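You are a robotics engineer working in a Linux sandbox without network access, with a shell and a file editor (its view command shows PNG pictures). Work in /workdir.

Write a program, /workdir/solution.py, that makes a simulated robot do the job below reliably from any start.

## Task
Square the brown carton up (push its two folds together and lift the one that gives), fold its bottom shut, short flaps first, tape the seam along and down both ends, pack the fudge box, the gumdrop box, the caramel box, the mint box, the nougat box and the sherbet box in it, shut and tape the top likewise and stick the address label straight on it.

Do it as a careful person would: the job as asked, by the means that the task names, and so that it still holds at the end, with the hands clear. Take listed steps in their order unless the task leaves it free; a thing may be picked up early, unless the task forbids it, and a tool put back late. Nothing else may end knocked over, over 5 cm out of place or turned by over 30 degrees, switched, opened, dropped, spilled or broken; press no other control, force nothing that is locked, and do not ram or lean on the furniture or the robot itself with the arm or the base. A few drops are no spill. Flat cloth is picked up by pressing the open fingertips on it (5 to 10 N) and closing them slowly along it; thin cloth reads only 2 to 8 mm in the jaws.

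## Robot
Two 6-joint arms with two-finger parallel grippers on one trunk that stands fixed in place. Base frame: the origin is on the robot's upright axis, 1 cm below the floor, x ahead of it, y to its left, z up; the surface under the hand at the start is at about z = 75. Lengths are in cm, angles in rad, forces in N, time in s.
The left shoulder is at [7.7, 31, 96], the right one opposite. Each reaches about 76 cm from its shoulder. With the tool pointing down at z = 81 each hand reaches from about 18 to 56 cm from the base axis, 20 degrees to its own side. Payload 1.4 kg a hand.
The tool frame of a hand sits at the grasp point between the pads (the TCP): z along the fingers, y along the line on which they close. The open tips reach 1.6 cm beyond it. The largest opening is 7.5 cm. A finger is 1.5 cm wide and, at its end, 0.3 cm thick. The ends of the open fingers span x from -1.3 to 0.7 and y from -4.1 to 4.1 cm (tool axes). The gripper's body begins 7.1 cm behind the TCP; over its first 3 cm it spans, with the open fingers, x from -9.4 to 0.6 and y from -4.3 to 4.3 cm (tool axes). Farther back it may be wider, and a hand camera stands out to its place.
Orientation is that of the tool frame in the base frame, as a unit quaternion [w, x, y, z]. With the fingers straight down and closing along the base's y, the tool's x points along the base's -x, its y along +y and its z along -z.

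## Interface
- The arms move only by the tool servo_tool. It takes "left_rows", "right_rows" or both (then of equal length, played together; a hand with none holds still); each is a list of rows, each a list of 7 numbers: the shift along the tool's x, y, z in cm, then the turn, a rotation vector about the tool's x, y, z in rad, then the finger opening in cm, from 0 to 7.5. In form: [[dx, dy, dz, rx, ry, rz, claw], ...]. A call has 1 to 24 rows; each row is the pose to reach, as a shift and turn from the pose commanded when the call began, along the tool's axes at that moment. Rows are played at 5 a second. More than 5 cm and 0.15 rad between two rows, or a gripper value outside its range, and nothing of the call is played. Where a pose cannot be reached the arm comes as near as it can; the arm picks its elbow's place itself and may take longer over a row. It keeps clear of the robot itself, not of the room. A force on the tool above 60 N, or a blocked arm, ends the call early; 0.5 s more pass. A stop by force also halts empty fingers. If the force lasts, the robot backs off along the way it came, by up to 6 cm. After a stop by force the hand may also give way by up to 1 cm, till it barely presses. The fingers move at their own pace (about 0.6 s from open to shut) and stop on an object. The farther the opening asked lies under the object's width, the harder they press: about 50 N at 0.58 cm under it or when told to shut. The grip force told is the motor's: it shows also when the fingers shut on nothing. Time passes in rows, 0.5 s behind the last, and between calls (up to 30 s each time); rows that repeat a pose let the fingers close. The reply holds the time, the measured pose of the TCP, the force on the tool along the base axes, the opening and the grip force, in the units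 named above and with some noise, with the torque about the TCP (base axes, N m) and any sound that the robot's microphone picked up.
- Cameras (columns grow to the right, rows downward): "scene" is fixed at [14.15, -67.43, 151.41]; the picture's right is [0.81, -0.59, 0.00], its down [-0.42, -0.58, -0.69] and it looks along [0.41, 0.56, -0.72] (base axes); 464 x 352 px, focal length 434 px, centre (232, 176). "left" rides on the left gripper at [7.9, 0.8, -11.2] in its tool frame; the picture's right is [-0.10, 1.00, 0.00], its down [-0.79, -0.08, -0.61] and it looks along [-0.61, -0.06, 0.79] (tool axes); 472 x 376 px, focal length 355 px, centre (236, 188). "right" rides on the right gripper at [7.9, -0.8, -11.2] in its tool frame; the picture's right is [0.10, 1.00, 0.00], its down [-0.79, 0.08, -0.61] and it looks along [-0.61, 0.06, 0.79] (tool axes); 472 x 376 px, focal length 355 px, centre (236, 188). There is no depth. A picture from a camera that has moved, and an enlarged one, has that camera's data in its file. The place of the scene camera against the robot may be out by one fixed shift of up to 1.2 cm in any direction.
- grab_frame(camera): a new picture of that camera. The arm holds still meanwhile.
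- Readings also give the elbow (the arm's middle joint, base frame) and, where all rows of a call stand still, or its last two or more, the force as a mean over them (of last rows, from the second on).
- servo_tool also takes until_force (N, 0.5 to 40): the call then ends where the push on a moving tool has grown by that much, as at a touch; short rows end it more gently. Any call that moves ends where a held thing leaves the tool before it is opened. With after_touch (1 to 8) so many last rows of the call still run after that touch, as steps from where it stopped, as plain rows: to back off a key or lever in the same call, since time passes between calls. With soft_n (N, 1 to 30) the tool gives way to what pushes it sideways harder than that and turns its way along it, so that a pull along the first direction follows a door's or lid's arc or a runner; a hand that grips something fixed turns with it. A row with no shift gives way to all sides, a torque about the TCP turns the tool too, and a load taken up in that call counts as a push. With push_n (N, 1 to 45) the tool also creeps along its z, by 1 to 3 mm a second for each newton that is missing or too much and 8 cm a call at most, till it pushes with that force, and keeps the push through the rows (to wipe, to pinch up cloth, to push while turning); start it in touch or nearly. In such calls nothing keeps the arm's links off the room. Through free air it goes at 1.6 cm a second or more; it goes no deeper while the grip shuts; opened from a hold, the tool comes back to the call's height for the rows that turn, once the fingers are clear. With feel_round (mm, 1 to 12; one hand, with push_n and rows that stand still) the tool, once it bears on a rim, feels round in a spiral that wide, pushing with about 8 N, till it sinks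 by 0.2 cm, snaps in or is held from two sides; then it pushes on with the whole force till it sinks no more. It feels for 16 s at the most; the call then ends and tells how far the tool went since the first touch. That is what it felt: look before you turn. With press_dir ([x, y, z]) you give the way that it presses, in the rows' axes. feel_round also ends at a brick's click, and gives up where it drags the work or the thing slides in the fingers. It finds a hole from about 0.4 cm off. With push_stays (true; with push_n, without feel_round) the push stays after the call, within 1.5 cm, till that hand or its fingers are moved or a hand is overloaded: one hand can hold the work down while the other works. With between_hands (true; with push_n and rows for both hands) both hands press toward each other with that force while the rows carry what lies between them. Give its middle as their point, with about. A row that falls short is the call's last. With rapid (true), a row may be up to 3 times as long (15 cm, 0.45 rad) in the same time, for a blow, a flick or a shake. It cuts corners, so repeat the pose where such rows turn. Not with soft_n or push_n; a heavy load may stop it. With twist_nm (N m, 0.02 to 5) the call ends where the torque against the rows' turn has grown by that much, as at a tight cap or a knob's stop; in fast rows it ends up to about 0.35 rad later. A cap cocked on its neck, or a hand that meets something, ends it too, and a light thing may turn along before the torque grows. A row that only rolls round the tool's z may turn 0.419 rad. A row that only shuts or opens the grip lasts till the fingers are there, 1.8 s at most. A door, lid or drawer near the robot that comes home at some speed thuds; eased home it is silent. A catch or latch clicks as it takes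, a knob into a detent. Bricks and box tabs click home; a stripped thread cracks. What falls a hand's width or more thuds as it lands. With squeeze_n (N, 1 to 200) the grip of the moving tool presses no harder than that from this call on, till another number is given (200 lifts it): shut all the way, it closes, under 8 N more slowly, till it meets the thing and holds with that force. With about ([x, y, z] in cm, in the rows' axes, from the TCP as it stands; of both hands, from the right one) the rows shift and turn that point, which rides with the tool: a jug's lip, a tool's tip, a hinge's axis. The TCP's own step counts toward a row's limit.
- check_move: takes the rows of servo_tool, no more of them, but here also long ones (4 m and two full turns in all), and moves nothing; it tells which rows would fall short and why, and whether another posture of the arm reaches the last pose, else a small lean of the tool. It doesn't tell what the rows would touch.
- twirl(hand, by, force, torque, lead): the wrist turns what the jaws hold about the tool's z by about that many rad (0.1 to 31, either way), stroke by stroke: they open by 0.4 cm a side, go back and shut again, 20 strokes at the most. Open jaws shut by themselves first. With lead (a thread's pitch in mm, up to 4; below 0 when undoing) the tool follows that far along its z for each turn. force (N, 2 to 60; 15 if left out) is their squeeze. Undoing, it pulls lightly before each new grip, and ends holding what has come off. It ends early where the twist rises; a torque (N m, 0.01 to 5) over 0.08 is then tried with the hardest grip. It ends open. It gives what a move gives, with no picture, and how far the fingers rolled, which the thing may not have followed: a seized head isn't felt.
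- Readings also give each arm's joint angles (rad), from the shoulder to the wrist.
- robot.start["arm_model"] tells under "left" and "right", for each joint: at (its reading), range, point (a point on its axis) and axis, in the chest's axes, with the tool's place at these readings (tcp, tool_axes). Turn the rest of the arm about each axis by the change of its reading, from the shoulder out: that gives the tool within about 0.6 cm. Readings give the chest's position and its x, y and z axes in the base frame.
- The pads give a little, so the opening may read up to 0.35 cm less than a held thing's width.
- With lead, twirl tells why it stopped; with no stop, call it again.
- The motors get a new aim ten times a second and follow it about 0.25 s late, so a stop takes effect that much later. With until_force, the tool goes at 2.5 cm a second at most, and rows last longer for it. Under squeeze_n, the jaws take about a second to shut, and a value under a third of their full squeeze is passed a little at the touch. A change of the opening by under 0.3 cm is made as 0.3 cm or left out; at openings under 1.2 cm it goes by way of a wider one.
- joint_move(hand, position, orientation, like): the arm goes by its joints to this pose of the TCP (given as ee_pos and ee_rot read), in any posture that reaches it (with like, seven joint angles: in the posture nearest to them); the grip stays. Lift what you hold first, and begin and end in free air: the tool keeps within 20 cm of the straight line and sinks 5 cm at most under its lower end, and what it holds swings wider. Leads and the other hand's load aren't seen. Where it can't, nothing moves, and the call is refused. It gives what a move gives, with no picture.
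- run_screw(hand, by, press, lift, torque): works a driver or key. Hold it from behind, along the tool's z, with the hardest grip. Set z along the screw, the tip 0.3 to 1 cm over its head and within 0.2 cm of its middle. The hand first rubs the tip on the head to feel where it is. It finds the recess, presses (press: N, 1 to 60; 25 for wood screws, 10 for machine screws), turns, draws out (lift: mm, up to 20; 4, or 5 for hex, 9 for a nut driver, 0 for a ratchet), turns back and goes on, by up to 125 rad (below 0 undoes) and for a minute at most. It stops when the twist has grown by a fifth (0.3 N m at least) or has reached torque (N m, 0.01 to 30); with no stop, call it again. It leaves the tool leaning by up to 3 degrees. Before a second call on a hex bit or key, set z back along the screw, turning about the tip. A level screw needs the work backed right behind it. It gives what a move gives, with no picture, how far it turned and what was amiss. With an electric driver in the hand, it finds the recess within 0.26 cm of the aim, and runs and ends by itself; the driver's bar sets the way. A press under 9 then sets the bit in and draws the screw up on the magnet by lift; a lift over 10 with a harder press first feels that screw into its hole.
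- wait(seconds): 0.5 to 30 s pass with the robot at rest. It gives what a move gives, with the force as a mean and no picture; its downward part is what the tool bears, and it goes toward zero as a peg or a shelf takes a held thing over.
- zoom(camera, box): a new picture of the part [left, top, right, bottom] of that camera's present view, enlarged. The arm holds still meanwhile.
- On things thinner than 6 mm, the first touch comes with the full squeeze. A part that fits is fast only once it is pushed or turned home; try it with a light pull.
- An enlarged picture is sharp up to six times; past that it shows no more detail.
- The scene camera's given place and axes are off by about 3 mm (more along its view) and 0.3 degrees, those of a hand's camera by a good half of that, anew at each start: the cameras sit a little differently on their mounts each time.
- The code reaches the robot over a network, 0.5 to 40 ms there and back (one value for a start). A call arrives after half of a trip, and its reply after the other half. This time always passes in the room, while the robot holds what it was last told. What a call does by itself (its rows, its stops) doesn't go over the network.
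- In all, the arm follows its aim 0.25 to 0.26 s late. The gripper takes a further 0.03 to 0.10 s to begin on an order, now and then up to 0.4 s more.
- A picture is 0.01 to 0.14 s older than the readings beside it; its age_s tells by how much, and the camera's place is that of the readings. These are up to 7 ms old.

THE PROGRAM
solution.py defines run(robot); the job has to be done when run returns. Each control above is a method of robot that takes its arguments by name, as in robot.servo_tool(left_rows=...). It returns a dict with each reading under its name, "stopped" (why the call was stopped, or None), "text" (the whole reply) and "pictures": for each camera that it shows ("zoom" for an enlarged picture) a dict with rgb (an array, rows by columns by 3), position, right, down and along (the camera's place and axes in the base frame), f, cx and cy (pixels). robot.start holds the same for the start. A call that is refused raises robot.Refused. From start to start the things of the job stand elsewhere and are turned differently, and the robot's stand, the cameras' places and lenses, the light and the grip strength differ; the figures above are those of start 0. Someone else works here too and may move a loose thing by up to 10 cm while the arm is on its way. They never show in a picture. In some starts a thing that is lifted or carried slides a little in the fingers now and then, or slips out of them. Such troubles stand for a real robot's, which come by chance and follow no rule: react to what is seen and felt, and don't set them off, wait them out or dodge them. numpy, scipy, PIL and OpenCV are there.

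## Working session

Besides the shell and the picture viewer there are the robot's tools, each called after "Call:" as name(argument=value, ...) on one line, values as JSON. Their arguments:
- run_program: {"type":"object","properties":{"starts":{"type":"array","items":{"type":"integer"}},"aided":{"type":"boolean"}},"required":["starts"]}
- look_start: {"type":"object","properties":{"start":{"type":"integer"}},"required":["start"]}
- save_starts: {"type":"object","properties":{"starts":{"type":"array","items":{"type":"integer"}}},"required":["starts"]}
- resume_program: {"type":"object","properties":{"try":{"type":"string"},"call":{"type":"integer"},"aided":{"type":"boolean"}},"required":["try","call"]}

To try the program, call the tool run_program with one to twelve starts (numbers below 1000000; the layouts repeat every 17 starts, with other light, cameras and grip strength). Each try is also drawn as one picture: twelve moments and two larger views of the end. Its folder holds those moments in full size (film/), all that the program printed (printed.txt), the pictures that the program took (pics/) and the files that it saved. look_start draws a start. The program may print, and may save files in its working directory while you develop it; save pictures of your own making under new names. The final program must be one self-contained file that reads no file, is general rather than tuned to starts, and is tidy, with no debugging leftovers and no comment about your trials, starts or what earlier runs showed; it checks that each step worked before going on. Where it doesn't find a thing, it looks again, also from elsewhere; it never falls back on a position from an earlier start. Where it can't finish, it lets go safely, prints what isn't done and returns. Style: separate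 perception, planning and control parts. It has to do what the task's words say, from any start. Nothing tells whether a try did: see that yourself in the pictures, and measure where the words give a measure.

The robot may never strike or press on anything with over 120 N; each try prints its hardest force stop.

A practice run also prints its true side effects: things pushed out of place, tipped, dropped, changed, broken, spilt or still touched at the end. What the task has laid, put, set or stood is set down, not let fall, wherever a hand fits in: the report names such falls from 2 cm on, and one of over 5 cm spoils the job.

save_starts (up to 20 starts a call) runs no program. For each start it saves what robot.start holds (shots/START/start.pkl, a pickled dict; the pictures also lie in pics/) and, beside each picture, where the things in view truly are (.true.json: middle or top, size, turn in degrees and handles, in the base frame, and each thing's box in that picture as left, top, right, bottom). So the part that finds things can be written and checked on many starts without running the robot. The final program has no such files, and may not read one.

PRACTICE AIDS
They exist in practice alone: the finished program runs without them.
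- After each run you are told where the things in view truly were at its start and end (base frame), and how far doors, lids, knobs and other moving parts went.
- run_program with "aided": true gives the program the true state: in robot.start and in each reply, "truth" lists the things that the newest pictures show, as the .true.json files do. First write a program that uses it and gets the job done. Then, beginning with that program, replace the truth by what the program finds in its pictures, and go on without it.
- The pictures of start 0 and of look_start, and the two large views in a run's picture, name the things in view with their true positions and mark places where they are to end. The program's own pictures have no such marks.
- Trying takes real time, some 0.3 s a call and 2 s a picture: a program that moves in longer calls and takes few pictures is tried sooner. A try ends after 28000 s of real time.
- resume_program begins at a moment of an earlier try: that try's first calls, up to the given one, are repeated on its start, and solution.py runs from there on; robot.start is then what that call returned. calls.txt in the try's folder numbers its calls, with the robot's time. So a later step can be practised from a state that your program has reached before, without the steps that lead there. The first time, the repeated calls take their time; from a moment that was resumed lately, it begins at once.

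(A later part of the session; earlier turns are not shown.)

```bash
cd /workdir && ls && wc -l src/*
```

```text
S.py
__pycache__
build
dev.json
dm
dry.py
dry2.py
dryr.py
dv.py
ed.py
exp
fake.py
lg
lk.py
mk
mont.py
pics
runs
shots
show
solution.py
src
start0
tmp
   163 src/a_geometry.py
   137 src/b_arm.py
   227 src/c_things.py
   231 src/d_vision.py
   100 src/d_w_calib.py
   223 src/e_find.py
   174 src/f_planning.py
   474 src/g_plans.py
   180 src/h_control.py
   229 src/i_eyes.py
   868 src/j_job.py
   165 src/z_dev.py
  3171 total
```

```bash
cd /workdir && export PYTHONPATH=$PYTHONPATH:. && python3 tmp/gs.py 100 | head -80; cat tmp/gs.py
```

```text
100_start104 7 19!C 5 22!C 5 5 6 5 8 7!S2.21 9
100_start105 4 8 5 6 6 6!S2.5 3 8 5 6
100_start106 6 7 8 5
100_start107 8 5 8 7 6 8 23 7 9 8
100_start108 7 5 6!S2.6 6 7 6 6 6 4!S2.6 6 7 7
100_start109 5 6 7
100_start111 6 6 9 8!S1.5 7 6 3 16 4 6 7 16
100_start112 7 7 8 6 7 7 6 6 20 9 7
100_start114 7 3 6 6 4 7 6 6 8 6 6 7
100_start118 6 7 6 r8 5 9 5 6 5 4 4
import glob,re,sys
for f in sorted(sum([glob.glob(f'runs/{a}*/log.txt') for a in sys.argv[1:]],[])):
    out=[]; last=None
    for l in open(f):
        m=re.search(r'(\d+) gripped \[\(([\d.]+), ([\d.]+)\), \(([\d.]+), ([\d.]+)\)',l)
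        if m: last=int(m[1]); out.append(f'{float(m[3]):.0f}' if float(m[2])<5.9 and float(m[2])>1 else f'r{float(m[5]):.0f}')
        m=re.search(r'\[(\d+)\] (heard: crack|heard: thud|stopped in row (\d+).*left the tool)',l)
        if m and last and int(m[1])-last<12: out[-1]+='!C' if 'crack' in l else '!T' if 'thud' in l else f'!S{int(m[1])-last}.{m[3]}'
    if out: print(f[5:-8],*out)
```

```bash
cd /workdir && cat src/h_control.py
```

```text
# =============================================================================================
# Control: driving the two arms
# =============================================================================================

class Hands:
    """Moves the tools to true poses; the arm models turn these into what the motors should read."""

    def __init__(self, robot):
        self.robot = robot
        self.reading = dict(robot.start)
        self.ideal = {hand: Arm(hand) for hand in HANDS}
        self.arm = dict(self.ideal)
        self.order = {hand: self.read_pose(hand) for hand in HANDS}
        self.sent = dict(self.order)
        self.sense = dict.fromkeys(HANDS, np.zeros(6))
        self.gap = dict.fromkeys(HANDS, OPEN)
        self.load = dict.fromkeys(HANDS)
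        self.pinching = dict.fromkeys(HANDS, False)
        self.holding_down = dict.fromkeys(HANDS, False)
        self.adrift = set()

    def call(self, control, **arguments):
        try:
            reply = getattr(self.robot, control)(**arguments)
        except self.robot.Refused as refusal:
            raise Trouble(f'{control} was refused: {refusal}') from refusal
        self.reading.update(reply)
        return reply

    def read_pose(self, hand):
        w, x, y, z = self.reading[f'{hand}_ee_rot']
        return pose(self.reading[f'{hand}_ee_pos'], Rotation.from_quat([x, y, z, w]).as_matrix())

    def joints(self, hand):
        return self.ideal[hand].solve(self.read_pose(hand))[0]

    def ordered_joints(self, hand):
        return self.ideal[hand].solve(self.order[hand])[0]

    def tool(self, hand):
        return self.arm[hand].tool(self.joints(hand))

    def fingertip(self, hand):
        return apply(self.tool(hand), FINGERTIP)

    def opening(self, hand):
        return self.reading[f'{hand}_finger_gap']

    def holds(self, hand):
        """Whether the fingers, told once more to shut, still meet something thick."""
        self.play({hand: [self.order[hand]] * 8})
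        return self.opening(hand) > 1

    def busy(self, hand):
        return self.pinching[hand] or self.holding_down[hand]

    def balls(self, hand):
        """They cover the arm as it is and as it is aimed, since the robot keeps the aims of its arms apart."""
        middles, radii = self.arm[hand].balls(np.array([self.joints(hand), self.ordered_joints(hand)]), self.opening(hand), self.load[hand])
        return np.vstack(middles), np.tile(radii, 2)

    def pressing(self, hand, tool, force):
        return self.arm[hand].exerting(tool, (force, FINGERTIP))

    def wait(self, seconds):
        self.call('wait', seconds=seconds)

    def move(self, step=3., turn=0.13, **goals):
        """Straight through the poses given for each hand, by at most `step` and `turn` a row."""
        corners = {hand: [self.order[hand]] for hand in goals}
        for hand, tools in goals.items():
            joints, margins = self.arm[hand].solve(np.reshape(tools, (-1, 4, 4)))
            if margins.min() < -0.15:
                raise Trouble(f'a pose is out of the {hand} arm\'s reach')
            corners[hand] += list(self.ideal[hand].tool(np.clip(joints, *JOINT_RANGE)))
        self.play(in_steps(corners, step, turn))

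    def lower(self, hand, tool, heights):
        """Down by way of these heights over the pose, making up for what the hand strays; gives how high it stays."""
        trim = np.zeros(3)
        for goal in shift(z=heights) @ tool:
            self.move(**{hand: pose(trim) @ goal}, step=1.2)
            miss = place_of(goal - self.tool(hand))
            trim = np.clip(trim + miss, -1.5, 1.5)
        return -miss[2]

    def insist(self, **goals):
        """A move of open fingers. The robot stops it if card that was between both pads comes free; it then goes on."""
        try:
            self.move(**goals)
        except Trouble as trouble:
            if 'left the tool' not in str(trouble):
                raise
            self.move(**goals)

    def play(self, paths, **options):
        aims = {}
        for hand, path in paths.items():
            aims[hand], self.sense[hand] = self.ideal[hand].leading(np.array([self.order[hand], *path]), self.sense[hand])
            aims[hand][0] = self.sent[hand]
        aims = in_steps(aims, 4.95, 0.148)
        count = len(next(iter(aims.values())))
        for batch in np.array_split(np.arange(count), -(-count // 24)):
            self.send({hand: [poses[index] for index in batch] for hand, poses in aims.items()}, **options)
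        self.order.update({hand: path[-1] for hand, path in paths.items()})

    def send(self, aims, **options):
        reply = self.call('servo_tool', **options, **{f'{hand}_rows': [self.row(hand, aim) for aim in aims[hand]] for hand in aims})
        self.adrift.update(hand for hand in HANDS if reply['stopped'] or f'{hand} hand out of reach' in reply['text'])
        self.sent.update({hand: aims[hand][-1] for hand in aims})
        if reply['stopped']:
            for hand in aims:
                self.count_from(hand, self.read_pose(hand))
            raise Trouble(f'a move was cut short ({reply["stopped"]})')

    def count_from(self, hand, order):
        self.order[hand], self.sent[hand], self.sense[hand] = order, order, np.zeros(6)

    def aim_anew(self, hand, order):
        """After a stop or a shortfall, the pose from which the robot counts its rows is not known. This sets it."""
        x, y, z, w = Rotation.from_matrix(order[:3, :3]).as_quat().tolist()
        self.count_from(hand, self.read_pose(hand))
        with contextlib.suppress(Trouble):
            if not self.call('joint_move', hand=hand, position=place_of(order).tolist(), orientation=[w, x, y, z])['stopped']:
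                self.count_from(hand, order)
                self.adrift.remove(hand)

    def row(self, hand, aim):
        offset = apply(inverse(self.sent[hand]), place_of(aim))
        return [*offset.round(4).tolist(), *turn_between(self.sent[hand], aim).round(6).tolist(), float(self.gap[hand])]

    def grip(self, squeeze=200, **gaps):
        gaps = {hand: gap for hand, gap in gaps.items() if gap != self.gap[hand]}
        if gaps:
            self.gap.update(gaps)
            self.play({hand: [self.order[hand]] for hand in gaps}, squeeze_n=squeeze)

    def pinch(self, hand):
        self.pinching[hand] = True
        self.grip(**{hand: 0})

    def unpinch(self, hand, clear):
        self.grip(**{hand: PINCH_GAP})
        self.pinching[hand] = False
        self.move(**{hand: clear}, step=2)

    def draw_back(self, hand, distance, way=None):
        """Along the fingers or the given way, as far as the arm can."""
        tool = self.tool(hand)
        tools = pose(np.outer(np.linspace(0, distance, 9), -tool[:3, 2] if way is None else unit(way))) @ tool
        self.move(**{hand: tools[max(0, np.cumprod(self.arm[hand].solve(tools)[1] > -0.02).sum() - 1)]}, step=2)

    def travel(self, hand, goal, room, step=4.5):
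        """To a tool pose or a posture, round whatever is in the room."""
        arm = self.arm[hand]
        if goal.ndim == 2:
            goal, margin = arm.solve(goal)
            if margin < -0.03:
                raise Trouble(f'a goal is out of the {hand} arm\'s reach')
        if hand in self.adrift:
            self.aim_anew(hand, self.read_pose(hand))
        start, goal = np.clip([self.ordered_joints(hand), goal], *JOINT_RANGE)
        if np.abs(goal - start).max() < 0.003:
            return
        room = replace(room, balls=self.balls(OTHER[hand]))
        poses = self.ideal[hand].tool(plan_route(arm, start, goal, room, self.opening(hand), self.load[hand]))
        path = [poses[0]]
        for before, after in zip(poses, poses[1:]):
            if norm(place_of(after) - place_of(path[-1])) > step or norm(turn_between(path[-1], after)) > 0.032 * step:
                path.append(before)
        self.play({hand: path[1:] + [poses[-1]]})
        miss = norm(place_of(poses[-1] - self.read_pose(hand)))
        if miss > 2.5 and self.load[hand] is None:
            self.adrift.add(hand)
        if hand in self.adrift:
            if miss > 4:
                raise Trouble(f'the {hand} arm fell short of its goal')
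            self.aim_anew(hand, poses[-1])
```

```bash
cd /workdir && sed -n 1,260p src/j_job.py
```

```text
# =============================================================================================
# The job
# =============================================================================================

class Worker:
    """What all steps share: the workplace, the hands and eyes, and ways to try a thing again."""

    def __init__(self, robot):
        self.place = Workplace()
        self.hands = Hands(robot)
        self.eyes = Eyes(self.hands, self.place)
        self.spot = self.packing_spot = self.top_spot = None
        self.tried = collections.Counter()

    def room(self, *without):
        return room_of(self.place, *without)

    def room_for(self, hand, *without):
        """The room with the other arm in it, if that has to stay where it is."""
        other = OTHER[hand]
        return replace(self.room(*without), balls=self.hands.balls(other) if self.hands.busy(other) else ())

    def give_way(self, hand, tools):
        """Take an idle hand out of the way of the other one's poses."""
        hands = self.hands
        if not hands.busy(hand) and Room(0, balls=hands.balls(hand)).apart(*hands.arm[OTHER[hand]].swept(tools)).min() < 6:
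            hands.travel(hand, ASIDE[hand], self.room())

    def until(self, done, act, look=lambda: None, tries=3):
        """Act and look until the check is met; after trouble, let go and begin again from what is then seen."""
        trouble = None
        for _ in range(tries):
            if done():
                return
            try:
                act()
            except Trouble as caught:
                trouble = caught
                print(f'Trying again: {trouble}')
                self.let_go()
            look()
        if not done():
            raise trouble or Trouble('it did not work in several tries')

    def shape(self, done, act, tries=3, **spread):
        """The same for work on the carton; `spread` tells which of its measures may turn out otherwise."""
        seen = [self.place.carton]
        self.until(lambda: done(self.place.carton), act,
                   lambda: seen.append(self.eyes.look_at_carton(or_else=seen[-1:], **spread)), tries)

    def persist(self, act):
        """The same for an action that checks itself; gives its result."""
        results = []
        self.until(lambda: results, lambda: results.append(act()))
        return results[0]

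    def let_go(self, which=HANDS):
        """Stop pushing, open the fingers and draw the hands back. A hand that still carries something keeps it."""
        hands = self.hands
        for hand in which:
            if hands.load[hand] is None:
                with contextlib.suppress(Trouble):
                    hands.move(**{hand: hands.tool(hand)})
                    if hands.opening(hand) > 0.1 or hands.pinching[hand]:
                        hands.grip(**{hand: min(OPEN, hands.opening(hand) + 3)})
                    hands.draw_back(hand, 6, UP - 2 * hands.tool(hand)[:3, 2])
                hands.pinching[hand] = hands.holding_down[hand] = False

    def hold_down(self, hand, tool, force, gap, height):
        """Come down from the height, and keep pressing at this pose."""
        hands = self.hands
        hands.grip(**{hand: gap})
        hands.travel(hand, shift(z=height) @ tool, self.room())
        hands.move(**{hand: shift(z=height - 0.5) @ tool})
        tool = pose(place_of(tool - hands.tool(hand)) * [1, 1, 0]) @ tool
        hands.holding_down[hand] = True
        hands.move(**{hand: [hands.pressing(hand, shift(z=part * height) @ tool, -share * force * UP)
                             for part, share in ((0.5, 0), (0, 0.4), (0, 1))]}, step=1)

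    def lift_off(self, hand, height):
        """Stop holding something down."""
        hands, tool = self.hands, self.hands.tool(hand)
        if hands.holding_down[hand]:
            hands.move(**{hand: tool}, step=2)
            hands.draw_back(hand, height, UP - 0.4 * tool[:3, 2])
            hands.holding_down[hand] = False

    def survey(self):
        self.eyes.survey()
        self.spot, self.top_spot = (plan_closing_spot(self.hands.arm, self.place, upright) for upright in (False, True))
        self.packing_spot = plan_packing_spot(self.hands.arm, self.place)

    def clear_hands(self):
        for hand in HANDS:
            self.hands.travel(hand, REST[hand], self.room())


class BoxHandler(Worker):
    """Moves the boxes of sweets."""
    SQUEEZE, BEAR = 5, 3.5      # how hard the fingers grip a box and press on its top: it is of thin card

    def room_round(self, box):
        """The light carton gets a wide berth, as a mere brush would shift it or bend a flap."""
        carton = self.place.carton
        return self.room(box, carton).plus(carton.blocks(), spare=0 if carton.lying else 1.8)

    def take_box(self, name, hand, pick):
        hands, box = self.hands, self.place.boxes[name]
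        hands.travel(OTHER[hand], REST[OTHER[hand]], self.room())
        hands.grip(**{hand: OPEN})
        hands.travel(hand, shift(z=6) @ pick, self.room())
        if not self.eyes.still_there(hand, box, lambda view: like_box(view, name, box.place)):
            raise Trouble(f'the {name} box has been moved')
        if hands.lower(hand, pick, [4.8, 4.1, 3.6, 0]) > 1.3:
            raise Trouble(f'a finger has come down on the {name} box')
        hands.grip(self.SQUEEZE, **{hand: 0})
        hands.move(**{hand: shift(z=6) @ pick}, step=1.2)
        if not -1 < hands.opening(hand) - box.size[1] < 1.4:
            hands.move(**{hand: pick}, step=1.2)
            raise Trouble(f'the {name} box is not well in the hand')

    @contextlib.contextmanager
    def carrying_box(self, name, hand, pick, load):
        """After trouble on the way the box is put back or, if it has slipped out, expected under the hand."""
        hands, box = self.hands, self.place.boxes[name]
        self.take_box(name, hand, pick)
        hands.load[hand] = load
        try:
            yield
        except Trouble:
            with contextlib.suppress(Trouble):
                if hands.holds(hand):
                    hands.travel(hand, shift(z=5) @ pick, self.room(box), step=3)
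                    hands.move(**{hand: pick}, step=1.2)
            x, y, _ = place_of(hands.tool(hand))
            self.place.boxes[name] = replace(box, x=x, y=y, table=self.place.table)
            raise
        finally:
            hands.load[hand] = None

    def move_box(self, name, hand, goals, merits):
        hands, place, box = self.hands, self.place, self.place.boxes[name]
        room = self.room_round(box)
        index, pick, put = plan_transfer(hands.arm[hand], box, goals, merits, room, room, OPEN, neat=False)
        with self.carrying_box(name, hand, pick, box_load(box, inverse(put) @ goals[index])):
            hands.travel(hand, shift(z=5) @ put, self.room(box), step=3)
            if hands.lower(hand, put, [3.5, 0]) > 1.5:
                raise Trouble(f'something lies where the {name} box is to go')
        place.boxes[name] = replace(box.moved_to(goals[index]), table=goals[index][2, 3])
        hands.grip(**{hand: OPEN})
        hands.move(**{hand: shift(z=5) @ put})

    def nudge_box(self, name):
        hands = self.hands
        hand, goal, (hover, first, *tools) = plan_nudge(hands.arm, self.place.boxes[name], self.place)
        hands.travel(OTHER[hand], REST[OTHER[hand]], self.room())
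        hands.grip(**{hand: 0})
        hands.travel(hand, hover, self.room())
        hands.lower(hand, first, [2.5, 0])
        self.place.boxes[name] = goal
        hands.move(**{hand: tools}, step=0.8)

    def drag_box(self, name):
        hands, box = self.hands, self.place.boxes[name]
        hand, goal, (hover, *tools, clear) = plan_drag(hands.arm, box, self.place)
        hands.travel(OTHER[hand], REST[OTHER[hand]], self.room())
        hands.grip(**{hand: 0})
        hands.travel(hand, hover, self.room())
        tools = pose(place_of(hover - hands.tool(hand))) @ np.array(tools)
        hands.move(**{hand: [tools[0], hands.pressing(hand, tools[0], -self.BEAR * UP)]}, step=0.8)
        self.place.boxes[name] = goal
        hands.move(**{hand: hands.pressing(hand, tools[1:], self.BEAR * (0.4 * unit(goal.place - box.place) - UP))}, step=0.8)
        hands.move(**{hand: [tools[-1], clear]}, step=1.2)

    def fetch_box(self, name, busy):
        """Bring a box to where the left hand reaches it well or, failing that, a stage nearer.

        The easiest way is taken; one that has been tried on this box before counts for less.
        """
        arms, place, box = self.hands.arm, self.place, self.eyes.look_at_box(name)
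        ways = {'left': lambda: self.move_box(name, 'left', *free_spots(arms['left'], box, place, busy, self.packing_room(box))),
                'right': lambda: self.move_box(name, 'right', *handover_spots(box, place.carton)),
                'drag': lambda: self.drag_box(name),
                'nudge': lambda: self.nudge_box(name)}
        ease = {**rate_hands(arms, box, place, self.room_round(box)), 'drag': 0.03, 'nudge': -0.4}
        for way in sorted(ease, key=lambda way: 0.07 * self.tried[name, way] - ease[way]):
            self.tried[name, way] += 1
            with contextlib.suppress(NoWay):
                return ways[way]()
            self.tried[name, way] -= 1
        raise NoWay(f'there is no way to get at the {name} box')

    def packing_room(self, box):
        """The room in which the box will be picked up for packing."""
        return self.room(box, self.place.carton).plus(self.packing_spot.blocks(), spare=3.5)

    def lies_well(self, name, busy):
        box = self.place.boxes[name]
        grasps, comfort = rate_picks(self.hands.arm['left'], box, self.packing_room(box), neat=False)
        steep = grasps[:, 2, 2] < -cos(50)
        return distance_to([box], busy).min() > 0 and box.table < self.place.table + CARD and (comfort[steep] > 0.05).any()

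    def gather_boxes(self):
        """Take the boxes off the ground that the carton will need, and bring them within the left hand's reach."""
        place, goal = self.place, plan_squaring_spot(self.place, self.spot)
        ways = [place.carton.moved_to(blend(place.carton.frame, goal.frame, part)) for part in (0, 0.3, 0.6, 1)]
        busy = busy_ground(*((way, (-21, 21), (-14.5, 14.5)) for way in ways[1:]), *((way, (-25, -21), (-5, 3)) for way in ways),
                           (goal, (-25, 5), (-16, 16)), (self.spot, (-21, 19), (-14, 14)),
                           (plan_rolling_spot(place, self.spot), (-14, 14), (-26, 11)), self.packing_area())
        for name in 2 * sorted(BOXES, key=lambda name: norm(place.boxes[name].place - place_of(self.hands.arm['left'].base))):
            self.until(lambda: self.lies_well(name, busy), lambda: self.fetch_box(name, busy), self.eyes.check_boxes, tries=14)

    def packing_area(self):
        return self.packing_spot, (-20, 19), (-14, 11)


class Packer(BoxHandler):
    """Puts the boxes into the carton with the left hand."""

    def plan_packing(self, box, packed):
        """The hand leans toward the middle, as the open fingers are wider than the box."""
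        arm, carton = self.hands.arm['left'], self.place.carton
        release, panels = box.size[1] + 0.8, carton.blocks()[:8]
        tilt, turn, closer = grid([-6, -3, 0, 3, 6, 9, 12], [0, 180], [0, 0.35, 0.7] if packed.x < 3 else [0])
        goals = (carton.frame @ packed.frame @ shift(closer, 0, 0.3 + 0.07 * np.abs(tilt))
                 @ rot_x(7 * np.sign(packed.y)) @ rot_y(tilt) @ rot_z(turn))
        room, entrance = (self.room(box, carton).plus(panels[::2], spare=0.2).plus(panels[1::2], spare=vec(0, spare, 0.3))
                          for spare in ((0.7, 1) if packed.x < 3 else (2, 2)))
        index, pick, put = plan_transfer(arm, box, goals, -0.006 * np.abs(tilt) - 0.15 * closer,
                                         self.room_round(box), room, release, neat=True)
        load = box_load(box, inverse(put) @ goals[index])
        return pick, load, plan_entry(arm, carton, put, max(1.8, 4.4 - packed.table), entrance, release), put

    def pack_box(self, name):
        hands, place = self.hands, self.place
        box = self.eyes.look_at_box(name)
        packed = packing_place(place.carton, box)
        try:
            pick, load, entry, put = self.plan_packing(box, packed)
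        except NoWay:
            self.fetch_box(name, busy_ground(self.packing_area()))
            return
        with self.carrying_box(name, 'left', pick, load):
            hands.travel('left', entry[0], self.room(box), step=3)
            hands.move(left=entry[1:], step=1.5)
            put = pose(place_of(entry[-1] - hands.tool('left')) * [1, 1, 0.5]) @ put
            hands.move(left=put, step=0.8)
        place.boxes[name] = replace(box.moved_to(place.carton.frame @ packed.frame), table=place.table + packed.table)
        hands.grip(left=hands.opening('left') + 1)
        hands.move(left=[shift(z=2) @ put, *entry[-2::-1]], step=2)

    def pack(self, name):
        place = self.place
        self.until(lambda: place.carton.holds(place.boxes[name]), lambda: self.pack_box(name), tries=6)
        box = place.boxes.pop(name)
        place.carton = replace(place.carton, contents=(*place.carton.contents, packing_place(place.carton, box)))
        self.eyes.look_at_carton(['left'], x=1, y=1, yaw=3)


class GunHandler(Worker):
```

```bash
cd /workdir && ls runs | grep -E '^(08[2-9]|09[01])' | tr '\n' ' '; for r in runs/090_* ; do echo; echo $r; ls $r; wc -l $r/log.txt; done; ls tmp/x*.py
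```

```text
082_start12 083_start12 084_start0 084_start1 084_start11 084_start12 084_start13 084_start14 084_start15 084_start16 084_start6 084_start7 084_start8 084_start9 085_start1 085_start12 085_start6 086_start1 086_start11 086_start12 086_start3 086_start8 087_start1 087_start11 087_start12 087_start3 088_start1 088_start12 088_start3 089_start1 089_start12 089_start3 090_start6 091_start1 091_start3 
runs/090_start6
calls.txt
film
film.png
log.txt
look0066.pkl
mark0.json
mark0.pkl
mark1.json
mark1.pkl
out.pkl
pics
printed.txt
solution.py
7 runs/090_start6/log.txt
tmp/x.py
tmp/x1.py
tmp/x2.py
```

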